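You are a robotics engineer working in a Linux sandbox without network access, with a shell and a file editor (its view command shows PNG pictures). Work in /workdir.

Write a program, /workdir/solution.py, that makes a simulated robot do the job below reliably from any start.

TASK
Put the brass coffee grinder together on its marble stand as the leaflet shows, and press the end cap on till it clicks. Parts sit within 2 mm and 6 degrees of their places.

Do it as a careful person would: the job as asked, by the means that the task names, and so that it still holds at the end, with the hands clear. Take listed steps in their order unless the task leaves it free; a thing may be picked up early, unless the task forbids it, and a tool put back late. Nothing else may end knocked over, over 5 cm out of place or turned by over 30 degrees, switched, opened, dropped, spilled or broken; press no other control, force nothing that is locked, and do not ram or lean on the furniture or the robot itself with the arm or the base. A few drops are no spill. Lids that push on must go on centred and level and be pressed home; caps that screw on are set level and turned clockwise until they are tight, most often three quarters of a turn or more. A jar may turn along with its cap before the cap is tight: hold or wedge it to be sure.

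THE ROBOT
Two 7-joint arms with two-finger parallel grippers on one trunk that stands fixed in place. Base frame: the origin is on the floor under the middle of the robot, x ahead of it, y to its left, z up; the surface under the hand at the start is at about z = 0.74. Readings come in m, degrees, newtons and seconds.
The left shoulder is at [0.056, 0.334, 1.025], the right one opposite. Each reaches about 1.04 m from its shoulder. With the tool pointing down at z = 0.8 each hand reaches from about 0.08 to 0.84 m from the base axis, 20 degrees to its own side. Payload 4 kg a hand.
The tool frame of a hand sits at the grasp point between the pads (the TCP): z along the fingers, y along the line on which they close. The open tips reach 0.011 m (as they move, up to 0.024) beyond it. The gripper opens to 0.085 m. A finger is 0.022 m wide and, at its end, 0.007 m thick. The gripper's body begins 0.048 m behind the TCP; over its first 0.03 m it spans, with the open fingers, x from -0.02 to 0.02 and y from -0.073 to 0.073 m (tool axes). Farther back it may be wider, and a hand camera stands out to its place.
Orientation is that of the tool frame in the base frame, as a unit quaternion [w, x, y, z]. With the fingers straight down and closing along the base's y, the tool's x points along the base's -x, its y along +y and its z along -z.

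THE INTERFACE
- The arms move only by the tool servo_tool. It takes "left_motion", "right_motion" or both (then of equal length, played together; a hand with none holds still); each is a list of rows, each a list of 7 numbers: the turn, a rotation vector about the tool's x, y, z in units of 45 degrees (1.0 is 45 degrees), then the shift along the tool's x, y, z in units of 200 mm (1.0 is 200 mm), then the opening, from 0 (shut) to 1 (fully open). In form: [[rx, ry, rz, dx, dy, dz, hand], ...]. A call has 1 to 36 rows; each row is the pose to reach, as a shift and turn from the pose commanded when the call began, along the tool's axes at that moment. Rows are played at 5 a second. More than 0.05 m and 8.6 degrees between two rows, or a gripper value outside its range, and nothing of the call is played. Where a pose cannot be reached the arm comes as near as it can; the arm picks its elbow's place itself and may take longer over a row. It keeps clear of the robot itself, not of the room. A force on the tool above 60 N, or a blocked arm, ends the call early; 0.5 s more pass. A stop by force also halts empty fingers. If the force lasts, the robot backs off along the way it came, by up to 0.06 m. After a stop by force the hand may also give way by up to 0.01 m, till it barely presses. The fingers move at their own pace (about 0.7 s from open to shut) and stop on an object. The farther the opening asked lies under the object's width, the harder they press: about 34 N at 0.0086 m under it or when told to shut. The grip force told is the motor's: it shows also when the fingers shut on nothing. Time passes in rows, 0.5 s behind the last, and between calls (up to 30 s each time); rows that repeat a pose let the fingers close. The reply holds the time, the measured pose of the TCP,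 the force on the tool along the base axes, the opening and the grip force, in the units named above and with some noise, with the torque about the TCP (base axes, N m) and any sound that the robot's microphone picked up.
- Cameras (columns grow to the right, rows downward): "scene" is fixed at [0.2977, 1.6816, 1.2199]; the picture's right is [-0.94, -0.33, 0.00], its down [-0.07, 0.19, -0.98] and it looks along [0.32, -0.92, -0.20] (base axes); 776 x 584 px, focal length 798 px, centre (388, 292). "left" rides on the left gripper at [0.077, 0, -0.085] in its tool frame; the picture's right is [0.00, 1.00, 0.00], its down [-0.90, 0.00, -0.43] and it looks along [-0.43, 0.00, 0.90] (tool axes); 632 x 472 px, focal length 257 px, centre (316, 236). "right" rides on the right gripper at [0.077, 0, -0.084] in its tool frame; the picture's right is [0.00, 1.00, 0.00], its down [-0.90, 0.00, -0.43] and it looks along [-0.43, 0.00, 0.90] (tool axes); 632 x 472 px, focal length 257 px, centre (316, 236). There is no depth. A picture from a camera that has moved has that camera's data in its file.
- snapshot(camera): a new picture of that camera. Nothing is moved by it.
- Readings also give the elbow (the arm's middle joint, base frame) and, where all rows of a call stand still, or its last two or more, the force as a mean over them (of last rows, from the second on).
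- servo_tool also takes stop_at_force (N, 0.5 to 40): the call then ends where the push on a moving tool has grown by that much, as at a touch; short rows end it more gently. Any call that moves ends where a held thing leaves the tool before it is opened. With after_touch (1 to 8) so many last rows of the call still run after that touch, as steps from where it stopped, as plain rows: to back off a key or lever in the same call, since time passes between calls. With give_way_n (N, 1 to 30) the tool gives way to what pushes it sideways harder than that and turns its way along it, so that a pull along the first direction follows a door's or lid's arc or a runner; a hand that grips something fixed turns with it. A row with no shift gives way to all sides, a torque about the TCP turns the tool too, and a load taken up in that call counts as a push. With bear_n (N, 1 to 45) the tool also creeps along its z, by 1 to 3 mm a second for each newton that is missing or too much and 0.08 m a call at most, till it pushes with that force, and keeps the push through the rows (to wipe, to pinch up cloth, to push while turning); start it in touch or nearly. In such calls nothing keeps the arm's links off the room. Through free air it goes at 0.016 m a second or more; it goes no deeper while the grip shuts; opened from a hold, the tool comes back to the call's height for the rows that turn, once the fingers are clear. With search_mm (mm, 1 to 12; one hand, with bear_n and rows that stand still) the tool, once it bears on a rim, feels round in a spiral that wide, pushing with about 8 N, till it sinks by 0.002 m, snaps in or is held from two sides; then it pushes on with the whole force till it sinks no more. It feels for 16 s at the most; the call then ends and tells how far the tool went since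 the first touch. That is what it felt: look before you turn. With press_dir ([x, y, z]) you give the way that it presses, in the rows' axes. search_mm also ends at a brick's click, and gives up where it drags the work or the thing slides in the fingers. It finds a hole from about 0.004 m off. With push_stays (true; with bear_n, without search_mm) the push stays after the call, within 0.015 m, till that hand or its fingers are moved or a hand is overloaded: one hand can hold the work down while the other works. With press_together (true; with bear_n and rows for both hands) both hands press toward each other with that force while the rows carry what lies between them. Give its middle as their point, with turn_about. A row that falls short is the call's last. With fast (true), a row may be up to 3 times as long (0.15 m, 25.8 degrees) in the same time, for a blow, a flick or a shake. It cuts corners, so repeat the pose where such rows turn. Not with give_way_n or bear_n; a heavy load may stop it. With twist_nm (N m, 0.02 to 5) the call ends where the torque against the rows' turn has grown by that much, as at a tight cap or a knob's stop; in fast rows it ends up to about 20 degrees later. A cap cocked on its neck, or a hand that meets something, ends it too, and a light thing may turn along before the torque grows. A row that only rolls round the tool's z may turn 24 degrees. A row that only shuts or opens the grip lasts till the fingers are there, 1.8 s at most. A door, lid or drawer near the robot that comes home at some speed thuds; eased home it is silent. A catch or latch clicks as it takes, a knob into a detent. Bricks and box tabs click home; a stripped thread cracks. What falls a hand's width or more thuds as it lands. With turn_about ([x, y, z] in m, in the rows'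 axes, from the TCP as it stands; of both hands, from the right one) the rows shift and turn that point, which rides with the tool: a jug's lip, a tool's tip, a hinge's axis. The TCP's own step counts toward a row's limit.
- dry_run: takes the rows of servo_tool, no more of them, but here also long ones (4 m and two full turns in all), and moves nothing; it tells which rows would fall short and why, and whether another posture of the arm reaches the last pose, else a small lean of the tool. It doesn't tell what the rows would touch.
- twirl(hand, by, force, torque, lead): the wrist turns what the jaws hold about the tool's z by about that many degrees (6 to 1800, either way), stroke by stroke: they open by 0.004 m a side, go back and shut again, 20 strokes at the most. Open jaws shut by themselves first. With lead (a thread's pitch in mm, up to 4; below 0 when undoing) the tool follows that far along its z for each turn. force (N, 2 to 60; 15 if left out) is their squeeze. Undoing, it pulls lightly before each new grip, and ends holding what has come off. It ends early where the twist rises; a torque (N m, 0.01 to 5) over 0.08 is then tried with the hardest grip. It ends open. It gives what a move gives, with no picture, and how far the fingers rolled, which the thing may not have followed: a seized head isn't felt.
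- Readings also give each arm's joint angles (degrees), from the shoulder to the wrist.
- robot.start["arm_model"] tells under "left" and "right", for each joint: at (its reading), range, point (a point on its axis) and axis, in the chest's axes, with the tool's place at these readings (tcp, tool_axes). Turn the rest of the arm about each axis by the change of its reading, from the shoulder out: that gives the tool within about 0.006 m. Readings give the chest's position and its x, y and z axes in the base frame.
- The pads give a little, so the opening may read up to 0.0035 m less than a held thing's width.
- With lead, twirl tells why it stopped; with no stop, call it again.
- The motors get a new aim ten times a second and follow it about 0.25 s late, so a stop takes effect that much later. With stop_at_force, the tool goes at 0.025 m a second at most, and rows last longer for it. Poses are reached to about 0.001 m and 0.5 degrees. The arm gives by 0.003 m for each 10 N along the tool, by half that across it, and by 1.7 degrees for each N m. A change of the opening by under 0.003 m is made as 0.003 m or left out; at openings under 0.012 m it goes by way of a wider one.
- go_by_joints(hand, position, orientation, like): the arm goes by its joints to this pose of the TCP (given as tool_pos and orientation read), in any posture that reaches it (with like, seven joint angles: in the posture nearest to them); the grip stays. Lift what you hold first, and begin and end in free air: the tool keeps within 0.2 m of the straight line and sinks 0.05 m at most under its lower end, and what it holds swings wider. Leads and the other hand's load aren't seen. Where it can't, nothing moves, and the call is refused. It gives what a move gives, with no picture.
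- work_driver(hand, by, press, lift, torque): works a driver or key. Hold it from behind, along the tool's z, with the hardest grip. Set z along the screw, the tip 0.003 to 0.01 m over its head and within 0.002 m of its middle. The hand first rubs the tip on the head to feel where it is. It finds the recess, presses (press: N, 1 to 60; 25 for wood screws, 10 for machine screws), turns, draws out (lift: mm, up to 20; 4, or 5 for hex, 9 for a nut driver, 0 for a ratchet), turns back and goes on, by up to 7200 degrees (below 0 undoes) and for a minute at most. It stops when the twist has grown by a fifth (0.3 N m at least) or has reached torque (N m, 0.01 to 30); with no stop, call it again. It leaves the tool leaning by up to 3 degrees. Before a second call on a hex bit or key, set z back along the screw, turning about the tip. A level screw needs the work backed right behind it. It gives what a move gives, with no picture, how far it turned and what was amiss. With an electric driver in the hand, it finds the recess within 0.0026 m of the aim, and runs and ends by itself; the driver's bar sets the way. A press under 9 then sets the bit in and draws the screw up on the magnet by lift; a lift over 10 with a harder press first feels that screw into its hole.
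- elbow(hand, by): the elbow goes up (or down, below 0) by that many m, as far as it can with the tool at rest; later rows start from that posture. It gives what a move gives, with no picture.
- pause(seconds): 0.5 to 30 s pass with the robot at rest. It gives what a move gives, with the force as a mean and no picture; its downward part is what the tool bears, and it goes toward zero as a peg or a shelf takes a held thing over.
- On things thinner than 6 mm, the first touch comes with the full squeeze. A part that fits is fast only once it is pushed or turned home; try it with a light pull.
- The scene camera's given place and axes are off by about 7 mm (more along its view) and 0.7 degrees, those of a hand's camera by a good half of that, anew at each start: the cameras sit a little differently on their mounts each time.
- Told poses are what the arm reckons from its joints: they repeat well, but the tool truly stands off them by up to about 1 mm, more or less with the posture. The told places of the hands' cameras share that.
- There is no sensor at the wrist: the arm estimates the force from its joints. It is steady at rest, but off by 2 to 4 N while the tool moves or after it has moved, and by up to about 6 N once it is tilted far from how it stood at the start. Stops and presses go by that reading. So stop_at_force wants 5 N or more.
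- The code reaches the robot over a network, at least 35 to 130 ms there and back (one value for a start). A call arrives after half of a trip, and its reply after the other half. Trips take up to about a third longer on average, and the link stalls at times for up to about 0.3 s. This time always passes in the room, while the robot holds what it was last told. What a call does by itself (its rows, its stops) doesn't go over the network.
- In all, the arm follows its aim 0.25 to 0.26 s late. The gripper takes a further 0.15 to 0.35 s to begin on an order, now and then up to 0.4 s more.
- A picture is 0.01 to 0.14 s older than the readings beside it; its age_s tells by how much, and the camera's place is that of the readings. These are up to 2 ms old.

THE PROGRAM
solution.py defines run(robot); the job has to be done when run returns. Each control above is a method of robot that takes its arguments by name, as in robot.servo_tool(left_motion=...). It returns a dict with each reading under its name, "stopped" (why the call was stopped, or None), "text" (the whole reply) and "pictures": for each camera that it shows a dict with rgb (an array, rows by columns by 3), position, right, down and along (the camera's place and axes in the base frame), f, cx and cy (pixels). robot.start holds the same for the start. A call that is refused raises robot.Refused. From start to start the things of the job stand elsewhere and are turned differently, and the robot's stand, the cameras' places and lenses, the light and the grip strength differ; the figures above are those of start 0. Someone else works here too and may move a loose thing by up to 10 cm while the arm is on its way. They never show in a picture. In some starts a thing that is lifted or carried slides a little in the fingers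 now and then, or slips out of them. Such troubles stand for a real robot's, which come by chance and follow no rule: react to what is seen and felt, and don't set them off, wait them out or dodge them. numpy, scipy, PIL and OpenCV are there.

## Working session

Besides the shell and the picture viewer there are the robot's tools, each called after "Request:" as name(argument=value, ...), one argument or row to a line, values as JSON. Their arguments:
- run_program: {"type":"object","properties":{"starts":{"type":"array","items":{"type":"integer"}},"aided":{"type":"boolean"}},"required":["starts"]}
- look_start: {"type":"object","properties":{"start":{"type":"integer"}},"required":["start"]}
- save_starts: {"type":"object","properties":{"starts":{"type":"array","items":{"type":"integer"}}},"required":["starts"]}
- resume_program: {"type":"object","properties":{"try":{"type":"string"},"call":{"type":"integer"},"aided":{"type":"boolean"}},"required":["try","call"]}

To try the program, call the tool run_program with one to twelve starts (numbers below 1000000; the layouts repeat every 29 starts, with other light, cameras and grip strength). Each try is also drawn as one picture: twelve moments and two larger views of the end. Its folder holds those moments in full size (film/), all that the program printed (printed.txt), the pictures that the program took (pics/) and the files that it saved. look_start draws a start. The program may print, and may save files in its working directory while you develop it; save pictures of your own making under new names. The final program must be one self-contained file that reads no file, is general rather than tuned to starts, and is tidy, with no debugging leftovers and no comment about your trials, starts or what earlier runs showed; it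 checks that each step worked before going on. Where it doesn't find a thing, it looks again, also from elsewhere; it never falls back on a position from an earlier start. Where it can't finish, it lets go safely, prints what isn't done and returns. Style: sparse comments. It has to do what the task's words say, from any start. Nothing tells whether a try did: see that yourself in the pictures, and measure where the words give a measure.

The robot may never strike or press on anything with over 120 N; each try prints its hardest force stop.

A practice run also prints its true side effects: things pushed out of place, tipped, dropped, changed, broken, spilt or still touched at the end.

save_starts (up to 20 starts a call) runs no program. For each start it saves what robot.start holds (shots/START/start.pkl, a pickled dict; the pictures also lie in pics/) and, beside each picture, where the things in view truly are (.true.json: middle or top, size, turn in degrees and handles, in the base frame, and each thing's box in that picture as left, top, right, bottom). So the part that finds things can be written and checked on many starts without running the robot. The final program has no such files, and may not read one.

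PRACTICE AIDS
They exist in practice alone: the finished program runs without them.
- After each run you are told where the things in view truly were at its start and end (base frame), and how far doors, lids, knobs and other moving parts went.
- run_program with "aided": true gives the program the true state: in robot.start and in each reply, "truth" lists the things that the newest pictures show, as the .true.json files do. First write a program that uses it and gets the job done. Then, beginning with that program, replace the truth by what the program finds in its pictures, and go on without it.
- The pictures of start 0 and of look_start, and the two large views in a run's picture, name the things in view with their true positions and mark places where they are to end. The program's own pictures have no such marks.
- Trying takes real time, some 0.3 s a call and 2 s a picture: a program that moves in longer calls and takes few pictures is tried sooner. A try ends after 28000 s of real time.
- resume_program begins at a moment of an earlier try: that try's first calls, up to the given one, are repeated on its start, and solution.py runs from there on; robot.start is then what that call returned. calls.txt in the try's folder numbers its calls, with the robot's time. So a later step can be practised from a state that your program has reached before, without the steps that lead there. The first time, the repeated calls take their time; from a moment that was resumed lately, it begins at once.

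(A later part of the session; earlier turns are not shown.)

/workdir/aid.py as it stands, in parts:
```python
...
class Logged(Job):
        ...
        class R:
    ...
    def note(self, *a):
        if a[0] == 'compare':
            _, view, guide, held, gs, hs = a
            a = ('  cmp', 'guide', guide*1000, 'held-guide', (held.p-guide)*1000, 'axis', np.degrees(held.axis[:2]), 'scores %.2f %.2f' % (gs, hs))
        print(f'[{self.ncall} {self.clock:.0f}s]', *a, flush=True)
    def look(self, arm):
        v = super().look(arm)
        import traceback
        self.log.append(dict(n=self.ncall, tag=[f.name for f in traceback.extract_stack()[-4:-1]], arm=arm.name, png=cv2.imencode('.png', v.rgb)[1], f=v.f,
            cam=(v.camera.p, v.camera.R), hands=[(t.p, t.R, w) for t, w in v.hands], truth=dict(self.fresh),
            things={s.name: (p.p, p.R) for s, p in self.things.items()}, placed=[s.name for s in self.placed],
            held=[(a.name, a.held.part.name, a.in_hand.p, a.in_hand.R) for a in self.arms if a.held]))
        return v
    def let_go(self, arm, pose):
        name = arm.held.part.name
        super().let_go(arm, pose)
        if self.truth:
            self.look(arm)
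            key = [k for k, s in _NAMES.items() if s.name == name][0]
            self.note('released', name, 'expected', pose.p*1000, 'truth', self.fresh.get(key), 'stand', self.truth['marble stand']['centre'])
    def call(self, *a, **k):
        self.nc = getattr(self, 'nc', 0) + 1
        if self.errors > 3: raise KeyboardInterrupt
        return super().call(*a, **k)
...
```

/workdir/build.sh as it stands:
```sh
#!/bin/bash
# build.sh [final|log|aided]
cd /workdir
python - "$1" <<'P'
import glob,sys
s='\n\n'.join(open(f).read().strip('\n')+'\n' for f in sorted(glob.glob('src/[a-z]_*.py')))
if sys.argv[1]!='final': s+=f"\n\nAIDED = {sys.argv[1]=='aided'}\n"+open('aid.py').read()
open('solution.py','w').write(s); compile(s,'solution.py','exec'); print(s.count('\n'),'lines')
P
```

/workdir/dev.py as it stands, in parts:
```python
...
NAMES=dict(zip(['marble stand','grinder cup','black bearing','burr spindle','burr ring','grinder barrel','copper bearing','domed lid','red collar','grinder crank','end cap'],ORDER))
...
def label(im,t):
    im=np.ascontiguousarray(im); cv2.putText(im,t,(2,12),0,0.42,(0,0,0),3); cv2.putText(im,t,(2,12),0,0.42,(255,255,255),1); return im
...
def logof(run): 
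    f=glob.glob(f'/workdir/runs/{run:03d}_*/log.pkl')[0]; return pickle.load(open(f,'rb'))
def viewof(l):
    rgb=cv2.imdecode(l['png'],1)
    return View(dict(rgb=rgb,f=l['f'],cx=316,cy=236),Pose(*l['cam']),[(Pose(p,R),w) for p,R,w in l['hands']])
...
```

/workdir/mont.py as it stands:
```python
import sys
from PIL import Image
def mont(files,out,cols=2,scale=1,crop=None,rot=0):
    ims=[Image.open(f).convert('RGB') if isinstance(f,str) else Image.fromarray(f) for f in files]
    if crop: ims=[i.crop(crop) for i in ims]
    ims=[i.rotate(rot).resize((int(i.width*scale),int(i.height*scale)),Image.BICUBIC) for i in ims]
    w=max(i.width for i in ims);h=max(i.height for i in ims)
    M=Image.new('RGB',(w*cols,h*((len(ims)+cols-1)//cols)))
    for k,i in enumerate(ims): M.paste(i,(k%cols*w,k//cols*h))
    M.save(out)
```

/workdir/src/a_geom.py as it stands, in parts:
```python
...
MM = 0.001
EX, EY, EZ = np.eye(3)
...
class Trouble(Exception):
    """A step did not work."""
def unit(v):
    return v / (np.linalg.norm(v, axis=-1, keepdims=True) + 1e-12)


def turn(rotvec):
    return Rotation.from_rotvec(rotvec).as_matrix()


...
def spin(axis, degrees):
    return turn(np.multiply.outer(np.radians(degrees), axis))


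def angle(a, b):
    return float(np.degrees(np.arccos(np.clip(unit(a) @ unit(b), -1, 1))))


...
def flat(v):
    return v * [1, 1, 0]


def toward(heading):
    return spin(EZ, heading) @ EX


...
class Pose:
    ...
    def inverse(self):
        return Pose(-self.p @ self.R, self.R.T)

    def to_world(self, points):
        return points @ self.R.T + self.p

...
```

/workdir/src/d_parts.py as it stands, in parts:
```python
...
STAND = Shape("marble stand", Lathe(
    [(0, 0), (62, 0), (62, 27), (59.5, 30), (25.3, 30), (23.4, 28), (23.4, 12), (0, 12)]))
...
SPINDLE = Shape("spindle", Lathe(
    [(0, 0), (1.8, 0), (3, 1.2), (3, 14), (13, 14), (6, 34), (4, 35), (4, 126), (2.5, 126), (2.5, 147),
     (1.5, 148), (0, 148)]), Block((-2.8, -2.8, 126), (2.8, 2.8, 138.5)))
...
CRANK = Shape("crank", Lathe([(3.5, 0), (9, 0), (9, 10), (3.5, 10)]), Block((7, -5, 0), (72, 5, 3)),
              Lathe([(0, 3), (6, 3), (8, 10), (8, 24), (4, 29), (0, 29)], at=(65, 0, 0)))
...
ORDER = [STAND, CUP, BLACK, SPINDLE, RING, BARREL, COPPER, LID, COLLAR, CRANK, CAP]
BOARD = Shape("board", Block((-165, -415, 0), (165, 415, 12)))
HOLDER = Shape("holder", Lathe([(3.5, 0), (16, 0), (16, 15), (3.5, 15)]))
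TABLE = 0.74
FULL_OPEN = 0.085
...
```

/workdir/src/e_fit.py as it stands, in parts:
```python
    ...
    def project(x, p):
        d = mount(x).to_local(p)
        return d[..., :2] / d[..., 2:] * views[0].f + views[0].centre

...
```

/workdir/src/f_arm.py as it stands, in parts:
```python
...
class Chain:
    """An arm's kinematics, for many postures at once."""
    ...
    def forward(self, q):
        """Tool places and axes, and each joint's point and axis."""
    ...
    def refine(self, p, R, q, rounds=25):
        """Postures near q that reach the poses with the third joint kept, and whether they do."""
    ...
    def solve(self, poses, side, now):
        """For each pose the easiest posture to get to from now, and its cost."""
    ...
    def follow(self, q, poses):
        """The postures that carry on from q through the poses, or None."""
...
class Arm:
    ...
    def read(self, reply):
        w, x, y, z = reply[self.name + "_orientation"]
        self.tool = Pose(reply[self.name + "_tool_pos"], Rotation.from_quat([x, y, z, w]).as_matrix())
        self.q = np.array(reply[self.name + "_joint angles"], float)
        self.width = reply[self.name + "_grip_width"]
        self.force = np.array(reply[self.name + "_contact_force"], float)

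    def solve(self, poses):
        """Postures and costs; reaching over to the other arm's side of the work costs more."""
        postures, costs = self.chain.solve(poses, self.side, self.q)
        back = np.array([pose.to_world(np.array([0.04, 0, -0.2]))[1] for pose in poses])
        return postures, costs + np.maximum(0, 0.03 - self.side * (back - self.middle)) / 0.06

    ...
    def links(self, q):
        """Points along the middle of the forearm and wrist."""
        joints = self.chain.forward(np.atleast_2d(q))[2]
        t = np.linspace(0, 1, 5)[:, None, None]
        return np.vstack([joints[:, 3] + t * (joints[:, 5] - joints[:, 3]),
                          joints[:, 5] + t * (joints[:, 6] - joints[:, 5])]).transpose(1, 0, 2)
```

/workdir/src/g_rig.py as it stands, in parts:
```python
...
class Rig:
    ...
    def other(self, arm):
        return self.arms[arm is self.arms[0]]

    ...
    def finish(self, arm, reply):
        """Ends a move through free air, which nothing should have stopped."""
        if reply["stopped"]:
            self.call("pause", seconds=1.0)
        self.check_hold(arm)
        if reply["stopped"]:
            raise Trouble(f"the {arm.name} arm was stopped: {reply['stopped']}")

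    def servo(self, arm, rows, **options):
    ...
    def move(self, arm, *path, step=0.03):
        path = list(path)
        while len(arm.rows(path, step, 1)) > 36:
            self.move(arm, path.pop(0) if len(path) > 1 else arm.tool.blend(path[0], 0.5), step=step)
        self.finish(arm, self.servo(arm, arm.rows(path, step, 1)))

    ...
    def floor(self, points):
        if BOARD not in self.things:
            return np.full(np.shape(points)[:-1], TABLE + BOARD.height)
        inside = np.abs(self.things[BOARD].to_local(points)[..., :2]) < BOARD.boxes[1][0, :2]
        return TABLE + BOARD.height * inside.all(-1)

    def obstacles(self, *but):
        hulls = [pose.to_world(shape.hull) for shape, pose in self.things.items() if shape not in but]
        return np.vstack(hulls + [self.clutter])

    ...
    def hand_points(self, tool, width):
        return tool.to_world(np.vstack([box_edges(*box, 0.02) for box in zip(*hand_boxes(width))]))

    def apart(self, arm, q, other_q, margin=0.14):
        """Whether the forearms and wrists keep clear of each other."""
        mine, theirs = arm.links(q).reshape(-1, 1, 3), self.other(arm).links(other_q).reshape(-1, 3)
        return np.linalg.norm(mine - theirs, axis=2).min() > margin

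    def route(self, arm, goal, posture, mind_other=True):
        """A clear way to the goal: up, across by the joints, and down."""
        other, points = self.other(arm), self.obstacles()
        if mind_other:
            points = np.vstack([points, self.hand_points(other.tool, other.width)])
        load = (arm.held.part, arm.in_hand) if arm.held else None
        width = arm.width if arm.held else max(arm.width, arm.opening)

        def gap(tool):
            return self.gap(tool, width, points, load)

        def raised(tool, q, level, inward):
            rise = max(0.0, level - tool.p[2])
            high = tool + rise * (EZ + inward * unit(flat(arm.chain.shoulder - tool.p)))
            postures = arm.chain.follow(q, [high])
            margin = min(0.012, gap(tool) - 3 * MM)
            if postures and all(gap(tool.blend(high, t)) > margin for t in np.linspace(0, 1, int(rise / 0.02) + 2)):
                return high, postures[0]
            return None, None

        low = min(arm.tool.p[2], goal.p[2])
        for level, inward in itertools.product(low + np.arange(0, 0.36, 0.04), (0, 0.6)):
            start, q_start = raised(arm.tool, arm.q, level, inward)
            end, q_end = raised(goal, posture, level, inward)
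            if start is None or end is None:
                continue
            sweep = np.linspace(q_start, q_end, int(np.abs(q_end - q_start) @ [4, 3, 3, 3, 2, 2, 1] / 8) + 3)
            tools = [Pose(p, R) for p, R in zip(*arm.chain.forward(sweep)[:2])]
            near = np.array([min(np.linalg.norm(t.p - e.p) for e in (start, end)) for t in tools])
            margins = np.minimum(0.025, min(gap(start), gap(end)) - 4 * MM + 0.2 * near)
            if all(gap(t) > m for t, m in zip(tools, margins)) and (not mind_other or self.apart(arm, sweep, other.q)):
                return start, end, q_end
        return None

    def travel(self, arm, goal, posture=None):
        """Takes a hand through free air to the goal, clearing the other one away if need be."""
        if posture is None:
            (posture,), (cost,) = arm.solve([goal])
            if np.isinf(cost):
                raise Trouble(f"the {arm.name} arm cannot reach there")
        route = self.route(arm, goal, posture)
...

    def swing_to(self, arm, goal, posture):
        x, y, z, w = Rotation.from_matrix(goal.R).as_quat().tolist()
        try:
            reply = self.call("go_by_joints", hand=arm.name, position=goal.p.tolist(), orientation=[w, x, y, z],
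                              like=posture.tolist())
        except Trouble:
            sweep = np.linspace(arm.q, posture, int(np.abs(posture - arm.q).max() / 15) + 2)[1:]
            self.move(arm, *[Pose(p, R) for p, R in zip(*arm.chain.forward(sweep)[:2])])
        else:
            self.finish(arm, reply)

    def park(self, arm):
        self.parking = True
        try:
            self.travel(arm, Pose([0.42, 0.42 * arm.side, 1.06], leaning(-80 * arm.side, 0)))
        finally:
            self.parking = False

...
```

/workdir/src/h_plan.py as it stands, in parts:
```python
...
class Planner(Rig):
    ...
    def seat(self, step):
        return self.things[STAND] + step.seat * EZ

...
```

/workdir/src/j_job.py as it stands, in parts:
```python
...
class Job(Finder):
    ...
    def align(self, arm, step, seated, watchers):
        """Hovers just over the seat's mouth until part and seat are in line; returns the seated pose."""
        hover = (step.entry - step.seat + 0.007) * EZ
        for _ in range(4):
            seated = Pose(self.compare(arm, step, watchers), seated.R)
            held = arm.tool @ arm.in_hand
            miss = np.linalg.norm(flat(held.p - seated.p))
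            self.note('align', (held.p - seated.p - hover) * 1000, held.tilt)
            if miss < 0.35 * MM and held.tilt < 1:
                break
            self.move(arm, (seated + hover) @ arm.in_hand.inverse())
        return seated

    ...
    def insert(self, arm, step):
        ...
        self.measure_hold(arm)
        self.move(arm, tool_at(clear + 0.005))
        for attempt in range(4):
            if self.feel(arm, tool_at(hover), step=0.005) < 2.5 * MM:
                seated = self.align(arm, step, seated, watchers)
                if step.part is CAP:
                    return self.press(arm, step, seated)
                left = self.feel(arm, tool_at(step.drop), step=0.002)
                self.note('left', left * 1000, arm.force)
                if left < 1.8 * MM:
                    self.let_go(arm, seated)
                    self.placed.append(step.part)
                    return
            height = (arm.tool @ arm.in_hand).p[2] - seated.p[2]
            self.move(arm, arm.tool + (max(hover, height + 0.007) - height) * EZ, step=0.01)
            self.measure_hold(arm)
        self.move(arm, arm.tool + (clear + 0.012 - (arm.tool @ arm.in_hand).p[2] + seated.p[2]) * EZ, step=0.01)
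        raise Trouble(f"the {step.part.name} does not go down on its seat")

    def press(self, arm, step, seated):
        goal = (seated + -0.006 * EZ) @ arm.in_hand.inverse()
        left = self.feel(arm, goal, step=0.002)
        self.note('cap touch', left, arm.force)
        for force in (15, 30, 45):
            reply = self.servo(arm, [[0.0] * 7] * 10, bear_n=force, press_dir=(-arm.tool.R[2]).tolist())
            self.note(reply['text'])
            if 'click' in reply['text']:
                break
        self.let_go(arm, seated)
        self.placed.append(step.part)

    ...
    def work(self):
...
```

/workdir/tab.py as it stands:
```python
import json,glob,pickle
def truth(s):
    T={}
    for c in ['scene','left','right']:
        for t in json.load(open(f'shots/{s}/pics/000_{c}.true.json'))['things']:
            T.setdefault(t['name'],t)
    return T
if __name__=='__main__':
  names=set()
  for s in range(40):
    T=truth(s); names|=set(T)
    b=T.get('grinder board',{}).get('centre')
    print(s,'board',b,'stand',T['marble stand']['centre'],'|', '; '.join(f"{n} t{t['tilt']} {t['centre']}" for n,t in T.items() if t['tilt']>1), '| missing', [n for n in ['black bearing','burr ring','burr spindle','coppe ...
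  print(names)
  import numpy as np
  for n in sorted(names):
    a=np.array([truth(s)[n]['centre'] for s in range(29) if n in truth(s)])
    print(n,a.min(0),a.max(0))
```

```bash
cd /workdir; python - <<'E'
from dev import *
log=logof(10)
for l in log:
    if l['n']>=91 and l['n']<175:
        t=l['truth']; h=l['hands'][1]
        print(l['n'],l['arm'],'tool',h[0]*1000,[(k[:6],np.array(t[k]['centre'])*1000,t[k]['tilt'],t[k]['foot_top_z']) for k in ('black bearing','burr spindle') if k in t])
ims=[]
for l in log:
    if l['n'] in (100,101,107,111):
        v=viewof(l); c=v.project(np.array([0.572,-0.058,0.83])).astype(int); r=int(0.04*257/np.linalg.norm(v.camera.p-[0.572,-0.058,0.83]))
        ims.append(label(cv2.resize(v.rgb[c[1]-r:c[1]+r,c[0]-r:c[0]+r][::-1,::-1],(400,400),interpolation=cv2.INTER_CUBIC),str(l['n'])))
mont(ims,'/tmp/a.png',4)
E
```

```text
91 right tool [571.6 -66.8 932.9] [('black ', array([572., -57., 816.]), 0, [0.808, 0.824]), ('burr s', array([572., -60., 923.]), 0, [0.848, 0.997])]
96 right tool [571.6 -67.8 915.9] [('black ', array([572., -57., 816.]), 0, [0.808, 0.824]), ('burr s', array([572., -60., 906.]), 1, [0.831, 0.98])]
97 left tool [571.6 -67.8 915.9] [('black ', array([572., -57., 816.]), 0, [0.808, 0.824]), ('burr s', array([572., -60., 906.]), 1, [0.831, 0.98])]
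100 right tool [572.4 -64.8 915.5] [('black ', array([572., -57., 816.]), 0, [0.808, 0.824]), ('burr s', array([572., -57., 905.]), 0, [0.831, 0.979])]
101 left tool [572.4 -64.8 915.5] [('black ', array([572., -57., 816.]), 0, [0.808, 0.824]), ('burr s', array([572., -57., 905.]), 0, [0.831, 0.979])]
107 right tool [572.7 -64.8 915.3] [('black ', array([572., -58., 829.]), 0, [0.821, 0.837]), ('burr s', array([573., -57., 905.]), 0, [0.83, 0.979])]
110 right tool [572.6 -66.6 915.6] [('black ', array([572., -56., 830.]), 2, [0.82, 0.839]), ('burr s', array([573., -59., 905.]), 2, [0.831, 0.98])]
111 left tool [572.6 -66.6 915.6] [('black ', array([572., -56., 830.]), 2, [0.82, 0.839]), ('burr s', array([573., -59., 905.]), 2, [0.831, 0.98])]
114 right tool [575.4 -63.2 913.2] [('black ', array([575., -56., 827.]), 0, [0.819, 0.835]), ('burr s', array([575., -56., 903.]), 0, [0.828, 0.977])]
115 left tool [575.4 -63.2 913.2] [('black ', array([575., -56., 827.]), 0, [0.819, 0.835]), ('burr s', array([575., -56., 902.]), 0, [0.828, 0.977])]
118 right tool [572.3 -66.3 912.3] [('black ', array([572., -58., 826.]), 1, [0.818, 0.834]), ('burr s', array([572., -59., 902.]), 1, [0.827, 0.976])]
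119 left tool [572.3 -66.3 912.3] [('black ', array([572., -58., 826.]), 1, [0.818, 0.834]), ('burr s', array([572., -59., 902.]), 1, [0.827, 0.976])]
122 right tool [572.1 -67.8 911.8] [('black ', array([572., -59., 826.]), 1, [0.817, 0.834]), ('burr s', array([572., -60., 901.]), 1, [0.827, 0.976])]
123 left tool [572.1 -67.8 911.8] [('black ', array([572., -59., 826.]), 1, [0.817, 0.834]), ('burr s', array([572., -60., 901.]), 1, [0.827, 0.976])]
131 right tool [572.1 -65.4 914.6] [('black ', array([572., -58., 828.]), 0, [0.82, 0.836]), ('burr s', array([572., -58., 904.]), 0, [0.83, 0.978])]
134 right tool [572.1 -67.4 914.6] [('black ', array([571., -57., 829.]), 2, [0.819, 0.838]), ('burr s', array([572., -59., 905.]), 2, [0.83, 0.979])]
135 left tool [572.1 -67.4 914.6] [('black ', array([571., -57., 829.]), 2, [0.82, 0.838]), ('burr s', array([572., -59., 905.]), 2, [0.83, 0.979])]
138 right tool [575.4 -63.1 914.1] [('black ', array([575., -56., 828.]), 0, [0.82, 0.836]), ('burr s', array([576., -56., 904.]), 0, [0.829, 0.978])]
139 left tool [575.4 -63.1 914.1] [('black ', array([575., -56., 828.]), 0, [0.82, 0.836]), ('burr s', array([576., -56., 903.]), 0, [0.829, 0.978])]
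142 right tool [572.7 -66.9 911.6] [('black ', array([572., -58., 825.]), 1, [0.817, 0.834]), ('burr s', array([573., -59., 901.]), 1, [0.827, 0.976])]
143 left tool [572.7 -66.9 911.6] [('black ', array([572., -58., 825.]), 1, [0.817, 0.834]), ('burr s', array([573., -59., 901.]), 1, [0.827, 0.975])]
149 right tool [572.4 -66.6 911.8] [('black ', array([571., -58., 826.]), 0, [0.818, 0.834]), ('burr s', array([572., -59., 901.]), 1, [0.827, 0.976])]
152 right tool [572.9 -67.8 914.8] [('black ', array([573., -57., 829.]), 2, [0.82, 0.838]), ('burr s', array([573., -60., 905.]), 2, [0.83, 0.979])]
153 left tool [572.9 -67.8 914.8] [('black ', array([573., -57., 829.]), 2, [0.82, 0.838]), ('burr s', array([573., -60., 905.]), 2, [0.83, 0.98])]
156 right tool [574.6 -64.  913.3] [('black ', array([574., -56., 827.]), 1, [0.819, 0.836]), ('burr s', array([574., -57., 903.]), 0, [0.829, 0.977])]
157 left tool [574.6 -64.  913.3] [('black ', array([574., -56., 827.]), 1, [0.819, 0.836]), ('burr s', array([574., -57., 903.]), 1, [0.829, 0.978])]
160 right tool [572.6 -66.4 912.3] [('black ', array([572., -59., 826.]), 0, [0.818, 0.834]), ('burr s', array([572., -59., 902.]), 0, [0.827, 0.976])]
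161 left tool [572.6 -66.4 912.3] [('black ', array([572., -59., 826.]), 0, [0.818, 0.834]), ('burr s', array([572., -59., 902.]), 0, [0.828, 0.976])]
167 right tool [572.2 -66.4 912.6] [('black ', array([572., -58., 826.]), 0, [0.818, 0.834]), ('burr s', array([572., -59., 902.]), 0, [0.828, 0.976])]
172 right tool [572.6 -67.5 932.3] [('black ', array([573., -57., 846.]), 2, [0.837, 0.855]), ('burr s', array([573., -60., 922.]), 2, [0.847, 0.997])]
```

View /tmp/a.png

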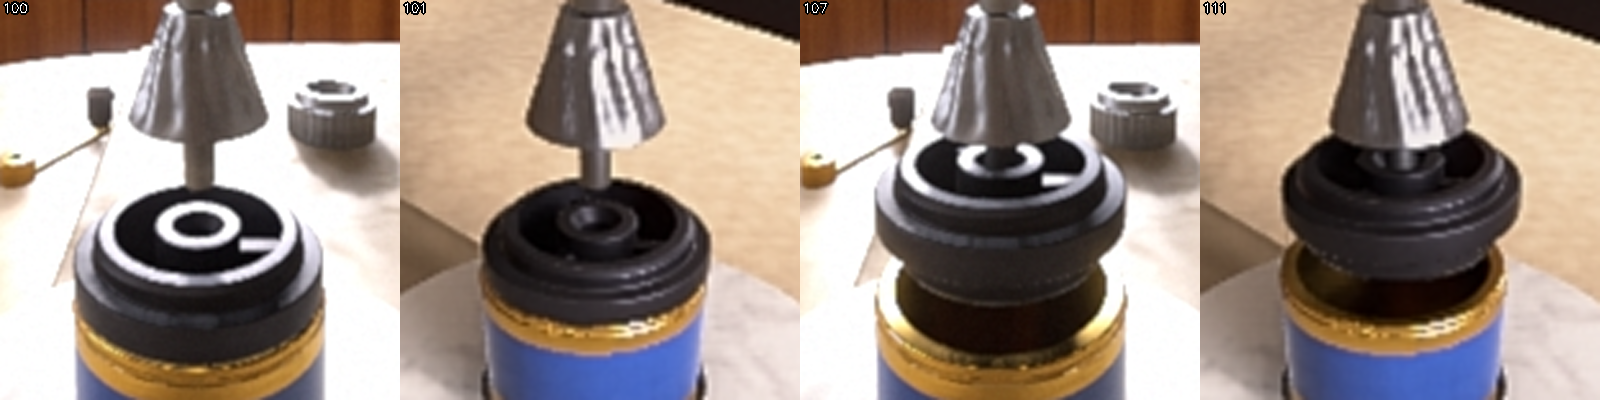

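```bash
cd /workdir; cat > ed.py <<'E'
def sub(f,a,b,n=1):
    f=f if '/' in f or f.endswith('.py') else __import__('glob').glob(f'/workdir/src/{f}_*.py')[0]
    s=open(f).read(); assert a in s,(f,a); open(f,'w').write(s.replace(a,b) if n==0 else s.replace(a,b,n))
def between(f,a,b,new):
    f=f if '/' in f or f.endswith('.py') else __import__('glob').glob(f'/workdir/src/{f}_*.py')[0]
    s=open(f).read(); i=s.index(a); j=s.index(b,i) if b else len(s); open(f,'w').write(s[:i]+new+s[j:])
E
python - <<'E'
from ed import *
sub('j','''            if miss < 0.35 * MM and held.tilt < 1:''','''            if miss < 0.7 * MM and held.tilt < 1:''')
sub('j','''                self.note('left', left * 1000, arm.force)
                if left < 1.8 * MM:''','''                self.note('left', left * 1000, arm.force)
                for force in (15, 30, 45):
                    height = (arm.tool @ arm.in_hand).p[2] - seated.p[2]
                    if step.drop + 1.2 * MM < height < step.entry - step.seat - 2 * MM:
                        self.bear(arm, force)
                        self.note('height', ((arm.tool @ arm.in_hand).p - seated.p) * 1000)
                if (arm.tool @ arm.in_hand).p[2] - seated.p[2] < step.drop + 1.8 * MM or attempt == 1:''')
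sub('j','''            reply = self.servo(arm, [[0.0] * 7] * 10, bear_n=force, press_dir=(-arm.tool.R[2]).tolist())
            self.note(reply['text'])
''','''            reply = self.bear(arm, force)
            self.note('height', ((arm.tool @ arm.in_hand).p - seated.p) * 1000)
''')
sub('j','''    def press(self''','''    def bear(self, arm, force):
        rows = [[0.0] * 6 + [arm.opening / FULL_OPEN]] * 8
        reply = self.servo(arm, rows, bear_n=force, press_dir=(-arm.tool.R[2]).tolist())
        self.note('bear', force, reply['text'].replace('\\n', ' | '))
        return reply

    def press(self''')
sub('aid.py',"            self.look(arm)\n            key","            self.look(arm); self.look(self.other(arm))\n            key")
sub('aid.py',"self.fresh.get(key)","self.truth.get(key)")
E
./build.sh aided
```

```text
1384 lines
```

Request:
run_program(
  starts=[20],
  aided=true,
)

```text
start 20: the program ran to its end; ended at 60 s after 34 calls; force stops 0; side effects: none; picture: runs/011_start20/film.png
truly, at the start (base frame, m): marble stand middle [0.572, -0.058, 0.767], turned -64.0 degrees; grinder cup middle [0.532, 0.252, 0.777], turned 127.0 degrees; black bearing middle [0.755, -0.22, 0.76], turned 103.0 degrees; burr spindle middle [0.67, -0.235, 0.827], turned -90.0 degrees; burr ring middle [0.638, 0.163, 0.764], turned 125.0 degrees; grinder barrel middle [0.525, -0.244, 0.783], turned -23.0 degrees; copper bearing middle [0.744, 0.104, 0.76], turned 50.0 degrees; domed lid middle [0.538, -0.378, 0.762], turned -66.0 degrees; red collar middle [0.553, 0.186, 0.756], turned -107.0 degrees; grinder crank middle [0.496, 0.163, 0.754], turned 61.0 degrees; end cap middle [0.713, -0.415, 0.761], turned -81.0 degrees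; grinder board middle [0.685, -0.075, 0.753], turned -90.0 degrees
truly, at the end (base frame, m): marble stand middle [0.572, -0.058, 0.767], turned -64.0 degrees; grinder cup middle [0.572, -0.058, 0.789], turned 128.0 degrees; black bearing middle [0.755, -0.22, 0.76], turned 103.0 degrees; burr spindle middle [0.67, -0.235, 0.827], turned -90.0 degrees; burr ring middle [0.638, 0.163, 0.764], turned 125.0 degrees; grinder barrel middle [0.525, -0.244, 0.783], turned -23.0 degrees; copper bearing middle [0.744, 0.104, 0.76], turned 50.0 degrees; domed lid middle [0.538, -0.378, 0.762], turned -66.0 degrees; red collar middle [0.553, 0.186, 0.756], turned -107.0 degrees; grinder crank middle [0.496, 0.163, 0.754], turned 61.0 degrees; end cap middle [0.713, -0.415, 0.761], turned -81.0 degrees; grinder board middle [0.685, -0.075, 0.753], turned -90.0 degrees; grinder leaflet middle [0.989, -0.044, 0.873], turned -86.0 degrees; lunch carrier board middle [0.86, -0.05, 0.532], turned 180.0 degrees
axis [-0.26 -0.34] scores 0.63 0.52
[22 47s]   cmp guide [571.76 -57.95 781.93] held-guide [0.24 1.88 5.99] axis [-0.48  0.53] scores 0.45 0.54
[22 47s] align [ 0.15  2.03 -0.85] 0.39112144313747466
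[25 49s]   cmp guide [571.67 -60.05 783.05] held-guide [0.06 0.25 7.34] axis [ 0.45 -0.35] scores 0.63 0.53
[26 49s]   cmp guide [571.65 -57.94 781.76] held-guide [-0.05 -0.17  6.94] axis [0.37 0.4 ] scores 0.47 0.56
[26 49s] align [ 0.06 -0.09  0.14] 0.49296344854540797
[28 53s] left 0.3002642113153706 [ 2.4  1.3 -2.6]
[33 56s] released cup expected [571.67 -58.45 764.  ] truth {'name': 'grinder cup', 'centre': [0.572, -0.058, 0.789], 'size': [0.046, 0.046, 0.05], 'yaw': 128.0, 'tilt': 0, 'foot_top_z': [0.764, 0.814]} stand [0.572, -0.058, 0.767]
[33 56s] ===== black bearing
[33 56s] plan black bearing right True 30.000000000198483 [-12.55  70.99 -25.    33.16  -6.49  79.69 -85.21]
Trying again: the right arm has no clear way
[34 60s] plan black bearing right True 30.000000000198483 [-12.55  70.99 -25.    33.16  -6.49  79.69 -85.21]
Trying again: the right arm has no clear way
[34 60s] plan black bearing right True 30.000000000198483 [-12.55  70.99 -25.    33.16  -6.49  79.69 -85.21]
Trying again: the right arm has no clear way
[34 60s] plan black bearing right True 30.000000000198483 [-12.55  70.99 -25.    33.16  -6.49  79.69 -85.21]
Trying again: the right arm has no clear way
[34 60s] plan black bearing right True 30.000000000198483 [-12.55  70.99 -25.    33.16  -6.49  79.69 -85.21]
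Trying again: the right arm has no clear way
[34 60s] plan black bearing right True 30.000000000198483 [-12.55  70.99 -25.    33.16  -6.49  79.69 -85.21]
Trying again: the right arm has no clear way
[34 60s] plan black bearing right True 30.000000000198483 [-12.55  70.99 -25.    33.16  -6.49  79.69 -85.21]
Trying again: the right arm has no clear way
[34 60s] plan black bearing right True 30.000000000198483 [-12.55  70.99 -25.    33.16  -6.49  79.69 -85.21]
Trying again: the right arm has no clear way
Traceback (most recent call last):
  File "solution.py", line 1381, in run
    try: job.work()
         ~~~~~~~~^^
  File "solution.py", line 1291, in work
    self.fit_part(step)
    ~~~~~~~~~~~~~^^^^^^
  File "solution.py", line 1350, in fit_part
    super().fit_part(step)
    ~~~~~~~~~~~~~~~~^^^^^^
  File "solution.py", line 1238, in fit_part
    raise Trouble(f"the {step.part.name} could not be fitted")
<run_path>.Trouble: the black bearing could not be fitted

cpu 8.069502385
```

```bash
cd /workdir; python - <<'E'
from ed import *
between('g','    def route(self','    def swing_to','''    def route(self, arm, goal, posture, mind_other=True):
        """A clear way to the goal: straight out, across by the joints through some postures, straight in."""
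        other, points = self.other(arm), self.obstacles()
        if mind_other:
            points = np.vstack([points, self.hand_points(other.tool, other.width)])
        load = (arm.held.part, arm.in_hand) if arm.held else None
        width = arm.width if arm.held else max(arm.width, arm.opening)

        def gap(tool):
            return self.gap(tool, width, points, load)

        def exits(tool, q):
            """Poses that a straight line reaches: its length, the pose, its posture and its gap."""
            inward, margin = unit(flat(arm.chain.shoulder - tool.p)), min(0.012, gap(tool) - 3 * MM)
            out = [(0, tool, q, gap(tool))]
            for k, way in enumerate((EZ, EZ + 0.6 * inward, EZ + 1.5 * inward - tool.axis, -tool.axis)):
                last = q
                for length in np.arange(1, 9) * 0.035:
                    end = tool + length * unit(way)
                    postures = arm.chain.follow(last, [end])
                    if not postures or min(gap(end), gap(end + -0.017 * unit(way))) < margin:
                        break
                    last = postures[0]
                    out.append((length + 0.02 * k, end, last, gap(end)))
            return sorted(out, key=lambda option: option[0])

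        def clear(a, b):
            sweep = np.linspace(a[2], b[2], int(np.abs(b[2] - a[2]) @ [4, 3, 3, 3, 2, 2, 1] / 8) + 3)
            p, R, _, _ = arm.chain.forward(sweep)
            margins = np.min([end[3] - 4 * MM + 0.2 * np.linalg.norm(p - end[1].p, axis=1) for end in (a, b)], 0)
            return ((not mind_other or self.apart(arm, sweep, other.q)) and p[:, 0].min() > 0.25
                    and all(gap(Pose(p[k], R[k])) > min(0.025, margins[k]) for k in np.argsort(p[:, 2])))

        starts, ends = exits(arm.tool, arm.q), exits(goal, posture)
        pairs = sorted(itertools.product(starts, ends), key=lambda pair: pair[0][0] + pair[1][0])
        for a, b in pairs[:40] + pairs[40:400:6]:
            if clear(a, b):
                return a[1], [b[2]], b[1]
        for elbow in (75, 95):
            q = np.r_[(arm.q[0] + posture[0]) / 2, 15, -25, elbow, (arm.q[4:] + posture[4:]) / 2]
            via = 0, Pose(*[value[0] for value in arm.chain.forward(q[None])[:2]]), q, 0.03
            a, b = (next((end for end in side if clear(end, via)), None) for side in (starts, ends))
            if a and b:
                return a[1], [q, b[2]], b[1]
        return None

    def travel(self, arm, goal, posture=None):
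        """Takes a hand through free air to the goal, clearing the other one away if need be."""
        if posture is None:
            (posture,), (cost,) = arm.solve([goal])
            if np.isinf(cost):
                raise Trouble(f"the {arm.name} arm cannot reach there")
        route = self.route(arm, goal, posture)
        if route is None and not self.parking:
            self.park(self.other(arm))
            route = self.route(arm, goal, posture)
        if route is None:
            raise Trouble(f"the {arm.name} arm has no clear way")
        start, postures, _ = route
        if np.linalg.norm(start.p - arm.tool.p) > 2 * MM or (not arm.held and abs(arm.width - arm.opening) > 0.004):
            self.move(arm, start, step=0.04)
        for q in postures:
            self.swing_to(arm, q)
        if np.linalg.norm(goal.p - arm.tool.p) > 2 * MM or angle(goal.axis, arm.tool.axis) > 1:
            self.move(arm, goal, step=0.04)

''')
between('g','    def swing_to','    def park','''    def swing_to(self, arm, posture):
        """Goes by the joints, in stages where the tool would stray far from a straight line."""
        sweep = np.linspace(arm.q, posture, 2 * int(np.abs(posture - arm.q).max() / 30) + 3)
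        p, R, _, _ = arm.chain.forward(sweep)
        if np.abs(posture - arm.q).max() < 5:
            return self.move(arm, Pose(p[-1], R[-1]))
        astray = np.linalg.norm(p - np.linspace(p[0], p[-1], len(p)), axis=1).max()
        if astray > 0.15 or p[:, 2].min() < min(p[0, 2], p[-1, 2]) - 0.035:
            self.swing_to(arm, sweep[len(sweep) // 2])
            return self.swing_to(arm, posture)
        x, y, z, w = Rotation.from_matrix(R[-1]).as_quat().tolist()
        try:
            reply = self.call("go_by_joints", hand=arm.name, position=p[-1].tolist(), orientation=[w, x, y, z],
                              like=posture.tolist())
        except Trouble:
            self.move(arm, *[Pose(*pose) for pose in zip(p[1:], R[1:])])
        else:
            self.finish(arm, reply)

''')
sub('g','return a[1], [b[2]], b[1]','return a[1], [b[2]]')
sub('g','return a[1], [q, b[2]], b[1]','return a[1], [q, b[2]]')
sub('g','start, postures, _ = route','start, postures = route')
E
cat > mock.py <<'E'
"""kinematics-only stand-in for the robot, to test the planning"""
from dev import *
from tab import truth
import traceback
class Mock:
    class Refused(Exception): pass
    def __init__(s,st):
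        s.start=st; s.C={h:Chain(st,h) for h in ('left','right')}; s.q={h:np.array(st[h+'_joint angles']) for h in s.C}
        s.w={h:0.085 for h in s.C}; s.t=0; s.n=0; s.job=None; s.near=1; s.out=[]
    def tool(s,h): return Pose(*[v[0] for v in s.C[h].forward(s.q[h][None])[:2]])
    def reply(s,**k):
        r=dict(stopped=None,text='',clock=s.t,**k); s.n+=1
        for h in s.C:
            T=s.tool(h); x,y,z,w=Rotation.from_matrix(T.R).as_quat()
            r.update({h+'_tool_pos':T.p,h+'_orientation':[w,x,y,z],h+'_joint angles':s.q[h],h+'_grip_width':s.w[h],h+'_contact_force':[0,0,0]})
        a,b=s.job.arms; d=np.linalg.norm(a.links(s.q['left']).reshape(-1,1,3)-b.links(s.q['right']).reshape(-1,3),axis=2).min(); s.near=min(s.near,d)
        return r
    def servo_tool(s,**k):
        h='left' if 'left_motion' in k else 'right'; rows=np.array(k[h+'_motion']); assert len(rows)<=36
        T=s.tool(h); s.t+=0.2*len(rows)+0.5; extra={}
        for r in rows:
            g=T@Pose(r[3:6]*0.2,turn(np.radians(r[:3]*45))); q,ok=s.C[h].refine(g.p[None],g.R[None],s.q[h][None],60)
            if not ok[0] or (q[0]<s.C[h].limits[:,0]).any() or (q[0]>s.C[h].limits[:,1]).any(): extra={h+' hand out of reach':1}; break
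            s.q[h]=q[0]
        s.w[h]=max(rows[-1,6]*0.085,s.job.want if rows[-1,6]==0 else 0)
        return s.reply(**extra)
    def go_by_joints(s,hand,position,orientation,like):
        s.t+=1.5+np.abs(np.array(like)-s.q[hand]).max()/20; s.q[hand]=np.array(like); return s.reply()
    def dry_run(s,**k): return dict(text='')
    def pause(s,seconds): s.t+=seconds; return s.reply()
def tpose(t,sh,rng):
    c=np.array(t['centre']); R=spin(EZ,t['yaw'] if sh in (CRANK,SPINDLE) else 0); mid=np.array([0.032*(sh is CRANK),0,sh.height/2])
    if t['tilt']>60: R=spin(EZ,rng.uniform(0,360) if sh is not CRANK else t['yaw'])@spin(EX,90)
    elif t['tilt']>1: R=(spin(EY,-t['tilt']) if c[0]<0.6 else spin(EX,t['tilt']))@R
    else: c[2]=t['foot_top_z'][0]+sh.height/2
    return Pose(c-R@mid,R)
class MJob(Job):
    want=0; verbose=False
    def note(s,*a):
        if a[0]=='plan': s.robot.out.append(f"{a[1][:4]}:{a[2][0]}{'' if a[3] else '*'}{a[4]:.0f}{'^' if a[5][6]>60 else ''}")
        if s.verbose: print(f'[{s.robot.t:.0f}]',*a)
    def survey(s):
        for a in s.arms: s.park(a)
        s.things.update(s.real)
    def locate(s,sh):
        return s.things.setdefault(sh,s.real[sh])
    def confirm(s,sh,arm): return s.things[sh]
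    def measure_hold(s,arm): pass
    def compare(s,arm,step,watchers):
        if len(watchers)<2: s.robot.out.append('NOWATCH')
        return s.seat(step).p
    def take(s,step,*a): s.want=step.width-MM; super().take(step,*a)
    def press(s,arm,step,seated):
        s.move(arm,seated@arm.in_hand.inverse()); s.let_go(arm,seated); s.placed.append(step.part)
    def park(s,arm): s.robot.out.append('P'+arm.name[0]); super().park(arm)
    def drag_stand(s,a,b): s.robot.out.append('drag%.0f'%((b-a.p)[0]*1000)); super().drag_stand(a,b)
def trial(n,seed=0,shuffle=0,verbose=False,tweak=None):
    rng=np.random.default_rng(seed*100+n); T=truth(n); R=Mock(start(n)); J=MJob(R); R.job=J; J.verbose=verbose
    J.real={sh:tpose(T[k],sh,rng) for k,sh in NAMES.items()}
    sp=J.real[SPINDLE].p; J.real[BOARD]=Pose([sp[0]+0.015,sp[1]+0.16,TABLE]); J.real[HOLDER]=Pose([sp[0],sp[1],0.752])
    for sh in rng.choice([s for s in ORDER if s not in (SPINDLE,STAND)],shuffle,replace=False):
        J.things=J.real
        for _ in range(50):
            p=J.real[sh]+toward(rng.uniform(0,360))*rng.uniform(0.04,0.1)
            if p.tilt>1: break
            h=p.to_world(sh.hull); fl=J.floor(h)
            if fl.min()==fl.max() and np.linalg.norm(J.obstacles(sh,BOARD)[::3,None,:2]-h[::9,:2],axis=2).min()>0.02:
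                p.p[2]=fl[0]; J.real[sh]=p; break
        J.things={}
    if tweak: tweak(J,rng)
    t=time.time(); ok=True
    try: J.work()
    except Trouble as e: ok=False; R.out.append('FAIL '+str(e))
    print(n,'OK  ' if ok else 'FAIL',f'{R.t:.0f}s {R.n}c cpu {time.time()-t:.0f} near {R.near:.2f}',' '.join(R.out),flush=True)
if __name__=='__main__':
    for n in map(int,sys.argv[3:]): trial(n,int(sys.argv[1]),int(sys.argv[2]))
E
export OMP_NUM_THREADS=1; (python mock.py 0 0 $(seq 0 14) > /tmp/m1.txt 2>&1 & python mock.py 0 0 $(seq 15 28) > /tmp/m2.txt 2>&1; wait); cat /tmp/m1.txt /tmp/m2.txt | uniq -c | cut -c5-250
```

```text
  1 0 OK   316s 159c cpu 12 near 0.13 Pl Pr drag-35 cup:l30 blac:r0 spin:l60 burr:l45 barr:l60 Pr copp:l30 lid:l15 red :l30 cran:l0 end :r0 Pl Pr
  1 1 OK   300s 151c cpu 12 near 0.14 Pl Pr cup:l30 blac:r30 spin:r60 burr:l45 barr:l60 copp:l30 lid:r0 red :l30 cran:l15 end :r0 Pl Pr
  1 2 OK   354s 157c cpu 12 near 0.16 Pl Pr cup:l30 blac:r45 spin:r60 burr:l45 barr:r60^ copp:l30 lid:r30 red :l30 cran:l30 end :r30 Pl Pr
  1 3 OK   339s 163c cpu 11 near 0.18 Pl Pr drag36 cup:l30 blac:r30 spin:r60 burr:l45 barr:r60 copp:l30 lid:r0 red :l30 cran:l0^ end :r0 Pl Pr
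  1 4 OK   333s 155c cpu 13 near 0.07 Pl Pr cup:l30 blac:r0 spin:l60 burr:l45 barr:r75 copp:l30 lid:r15 red :l30 cran:l30 end :r0 Pl Pr
  1 5 OK   333s 158c cpu 12 near 0.19 Pl Pr cup:l30 blac:r0 spin:l60 Pr burr:l45 barr:r60 copp:l30 lid:r15 red :l30 cran:l15 end :r15 Pl Pr
  1 6 OK   357s 166c cpu 12 near 0.07 Pl Pr drag25 cup:l30 blac:r0 spin:l60 Pr burr:l45 barr:r60 copp:l30 lid:r15 red :l30 cran:l30 end :r0 Pl Pr
  8 Trying again: the crank cannot be gripped where it lies
  1 7 FAIL 266s 124c cpu 11 near 0.10 Pl Pr cup:l30 blac:r0 spin:l60 burr:l45 barr:r60 copp:l30 lid:r15 red :l45 FAIL the crank could not be fitted
  1 8 OK   336s 157c cpu 12 near 0.11 Pl Pr cup:l30 blac:r15 spin:l60 burr:l45 barr:r60 copp:l30 lid:r0 red :l45 cran:l30 end :r0 Pl Pr
  1 9 OK   314s 160c cpu 10 near 0.16 Pl Pr drag36 cup:l30 blac:r30 spin:r60 burr:l45 barr:r60 copp:l30 lid:r0 red :l30 cran:l30 end :r0 Pl Pr
  1 10 OK   311s 149c cpu 11 near 0.14 Pl Pr cup:l30 blac:l45 spin:l60 burr:l45 barr:l60 copp:l30 lid:r15 red :l30 cran:l30 end :r0 Pl Pr
  1 11 OK   348s 165c cpu 12 near 0.16 Pl Pr drag23 cup:l30 blac:r30^ spin:r60 burr:l45 barr:r60 copp:l30 lid:r15 red :l30 cran:l0 end :r0 Pl Pr
  1 12 OK   314s 147c cpu 9 near 0.19 Pl Pr cup:l30 blac:l45 spin:l60 burr:l45 barr:r60^ copp:l30 lid:r15 red :l30 cran:l0 end :r0 Pl Pr
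  1 13 OK   345s 163c cpu 15 near 0.20 Pl Pr cup:l30 blac:r30 spin:r60 burr:l45 barr:r60 copp:l45 lid:r15 red :l30 cran:l30 end :r15 Pl Pr
  1 14 OK   321s 162c cpu 12 near 0.16 Pl Pr drag39 cup:l30 blac:r30 spin:r60 burr:l45 barr:r60 copp:l30 lid:r0 red :l30 cran:l15 end :r0 Pl Pr
  1 15 OK   326s 162c cpu 12 near 0.19 Pl Pr drag10 cup:l30 blac:r30 spin:r60 burr:l45 barr:r60 copp:l30 lid:r0 red :l30 cran:l45 end :r0 Pl Pr
  1 16 OK   337s 157c cpu 14 near 0.13 Pl Pr cup:l30 blac:r0 spin:l60 Pr burr:l45 barr:r60 copp:l30 lid:r15 red :l30 cran:l15 end :r15 Pl Pr
  1 17 OK   325s 163c cpu 11 near 0.19 Pl Pr drag-37 cup:l30 blac:r30 spin:r60 burr:l45 barr:r60 copp:l30 lid:r15 red :l30 cran:l30 end :r0 Pl Pr
  1 18 OK   301s 151c cpu 11 near 0.17 Pl Pr cup:l30 blac:r30 spin:r60 burr:l45 barr:r60 copp:l30 lid:r0 red :l30 cran:l30 end :r0 Pl Pr
  1 19 OK   322s 161c cpu 11 near 0.19 Pl Pr drag-31 cup:l30 blac:r30 spin:r60 burr:l45 barr:r60 copp:l30 lid:r0 red :l30 cran:l45 end :r0 Pl Pr
  1 20 OK   310s 155c cpu 11 near 0.16 Pl Pr cup:l30 blac:r30 spin:r60 burr:l45 barr:r60 copp:l30 lid:r15 red :l30 cran:l30 end :r0 Pl Pr
  1 21 OK   331s 155c cpu 13 near 0.20 Pl Pr cup:l30 blac:r30 spin:r60 burr:l45 barr:l75 copp:l30 lid:r30 red :l30 cran:l15 end :r15 Pl Pr
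  1 22 OK   333s 162c cpu 11 near 0.19 Pl Pr drag36 cup:l30 blac:r0 spin:r60 burr:l45 barr:r60 copp:l30 lid:r15 red :l30 cran:l30 end :r15 Pl Pr
  1 23 OK   311s 149c cpu 10 near 0.19 Pl Pr cup:l30 blac:l45 spin:l60 burr:l45 barr:r60 copp:l30 lid:r0 red :l30 cran:l15 end :r0 Pl Pr
  1 24 OK   326s 163c cpu 11 near 0.19 Pl Pr drag-38 cup:l30 blac:r30 spin:r60 burr:l45 barr:r60 copp:l30 lid:r15 red :l30 cran:l30 end :r0 Pl Pr
  1 25 OK   342s 156c cpu 14 near 0.20 Pl Pr cup:l30 blac:r30 spin:r60 burr:l45 barr:r60^ copp:l30 lid:r15 red :l30 cran:r45 end :r15 Pl Pr
  1 26 OK   338s 159c cpu 13 near 0.19 Pl Pr cup:l30^ blac:r30 spin:r60 burr:l45 barr:r60 copp:l0 lid:r15 red :l30 cran:l30 end :r15 Pl Pr
  1 27 OK   321s 154c cpu 12 near 0.17 Pl Pr cup:l30 blac:r30 spin:l60 burr:l45 barr:r75 copp:l30 lid:r0 red :l30 cran:l30 end :r0 Pl Pr
  2 Trying again: the right arm has no clear way
  1 28 OK   363s 172c cpu 18 near 0.15 Pl Pr cup:l30 blac:r0 Pl Pl blac:r30 spin:r60 burr:r45 barr:r60 copp:l30 lid:l15 red :l30 cran:l0 end :r15 Pl Pr
```

```bash
cd /workdir; python - <<'E'
from ed import *
sub('g','''        route = self.route(arm, goal, posture)
        if route is None and not''','''        route = self.route(arm, goal, posture) if self.apart(arm, posture, self.other(arm).q, 0.19) or self.parking else None
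        if route is None and not''')
E
./build.sh aided
```

```text
1404 lines
```

Request:
run_program(
  starts=[20],
  aided=true,
)

```text
start 20: the program ran to its end; ended at 385 s after 333 calls; force stops 0; side effects: none; picture: runs/012_start20/film.png
truly, at the start (base frame, m): marble stand middle [0.572, -0.058, 0.767], turned -64.0 degrees; grinder cup middle [0.532, 0.252, 0.777], turned 127.0 degrees; black bearing middle [0.755, -0.22, 0.76], turned 103.0 degrees; burr spindle middle [0.67, -0.235, 0.827], turned -90.0 degrees; burr ring middle [0.638, 0.163, 0.764], turned 125.0 degrees; grinder barrel middle [0.525, -0.244, 0.783], turned -23.0 degrees; copper bearing middle [0.744, 0.104, 0.76], turned 50.0 degrees; domed lid middle [0.538, -0.378, 0.762], turned -66.0 degrees; red collar middle [0.553, 0.186, 0.756], turned -107.0 degrees; grinder crank middle [0.496, 0.163, 0.754], turned 61.0 degrees; end cap middle [0.713, -0.415, 0.761], turned -81.0 degrees; grinder board middle [0.685, -0.075, 0.753], turned -90.0 degrees
truly, at the end (base frame, m): marble stand middle [0.572, -0.058, 0.767], turned -64.0 degrees; grinder cup middle [0.573, -0.058, 0.789], turned 128.0 degrees; black bearing middle [0.572, -0.058, 0.816], turned 150.0 degrees; burr ring middle [0.573, -0.059, 0.832], turned 126.0 degrees; grinder barrel middle [0.573, -0.059, 0.869], turned -36.0 degrees; copper bearing middle [0.574, -0.058, 0.902], turned 20.0 degrees; domed lid middle [0.575, -0.058, 0.916], turned -47.0 degrees; grinder crank middle [0.574, -0.091, 0.948], turned -89.0 degrees; end cap middle [0.574, -0.058, 0.958], turned -72.0 degrees
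truly, parts that move: brown mailer left lid wing turns from 90 (shut) to 0 (open) degrees: 0 at the start, 0 to 0 on the way, 0 at the end
, -0.243, 1.3441] | right joints allow a turn about the tool's z of: [130.0, -280.0] | chest position: [-0.0003, 0.0002, 1.0249] | chest axes: [[1.0, 0.0, 0.0003], [0.0, 1.0, 0.0], [-0.0003, 0.0, 1.0]] | heard: snap
[323 370s] height [ 1.21  0.97 -3.42]
[324 372s] bear 30 clock: 372.2 | left_tool_pos: [0.4198, 0.4193, 1.0602] | left_orientation: [0.0, 0.644, 0.765, 0.0] | left_contact_force: [0.7, 0.8, -2.3] | left_mean force: [0.73, 0.71, -2.39] | left_wrist_torque: [-0.03, 0.07, 0.12] | left_grip_width: 0.0853 | left_gripper_force: 0.1 | left_joint angles: [-33.0, 10.2, -22.7, 93.5, 4.0, 77.1, -90.1] | left_elbow: [0.117, 0.374, 1.4391] | right_tool_pos: [0.5762, -0.0581, 0.9711] | right_orientation: [0.01, 0.923, -0.383, 0.047] | right_contact_force: [-2.9, 1.2, 29.3] | right_mean force: [-3.03, 0.49, 26.84] | right_wrist_torque: [-0.28, 0.01, 0.05] | right_grip_width: 0.0157 | right_gripper_force: 31.0 | right_joint angles: [19.9, 40.9, -21.5, 63.7, 19.6, 76.3, -85.8] | right_elbow: [0.3199, -0.242, 1.3438] | right joints allow a turn about the tool's z of: [130.0, -280.0] | chest position: [-0.0005, 0.0002, 1.0249] | chest axes: [[1.0, 0.0, 0.0006], [0.0, 1.0, 0.0], [-0.0006, 0.0, 1.0]]
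[324 372s] height [ 2.34  1.57 -6.82]
[325 374s] bear 45 clock: 374.4 | left_tool_pos: [0.4195, 0.4193, 1.0603] | left_orientation: [0.0, 0.644, 0.765, 0.0] | left_contact_force: [0.7, 0.6, -2.4] | left_mean force: [0.74, 0.72, -2.38] | left_wrist_torque: [0.02, 0.08, 0.12] | left_grip_width: 0.0853 | left_gripper_force: 0.1 | left_joint angles: [-33.0, 10.2, -22.7, 93.5, 4.0, 77.1, -90.1] | left_elbow: [0.117, 0.374, 1.4391] | right_tool_pos: [0.5765, -0.0576, 0.9707] | right_orientation: [0.008, 0.923, -0.383, 0.049] | right_contact_force: [-4.3, -0.4, 44.5] | right_mean force: [-4.31, -0.58, 42.55] | right_wrist_torque: [-0.42, 0.16, -0.01] | right_grip_width: 0.0157 | right_gripper_force: 30.2 | right_joint angles: [20.0, 40.8, -21.3, 64.1, 19.7, 75.8, -85.9] | right_elbow: [0.3188, -0.2419, 1.3451] | right joints allow a turn about the tool's z of: [130.0, -280.0] | chest position: [-0.0007, -0.0001, 1.0249] | chest axes: [[1.0, 0.0, 0.0009], [0.0, 1.0, 0.0], [-0.0009, 0.0, 1.0]]
[325 374s] height [ 2.79  2.14 -7.22]
[329 379s] released end cap expected [573.31 -58.5  948.  ] truth {'name': 'end cap', 'centre': [0.574, -0.058, 0.958], 'size': [0.016, 0.016, 0.018], 'yaw': -72.0, 'tilt': 1, 'foot_top_z': [0.949, 0.967]} stand [0.572, -0.058, 0.767]
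cpu 23.01242097
```

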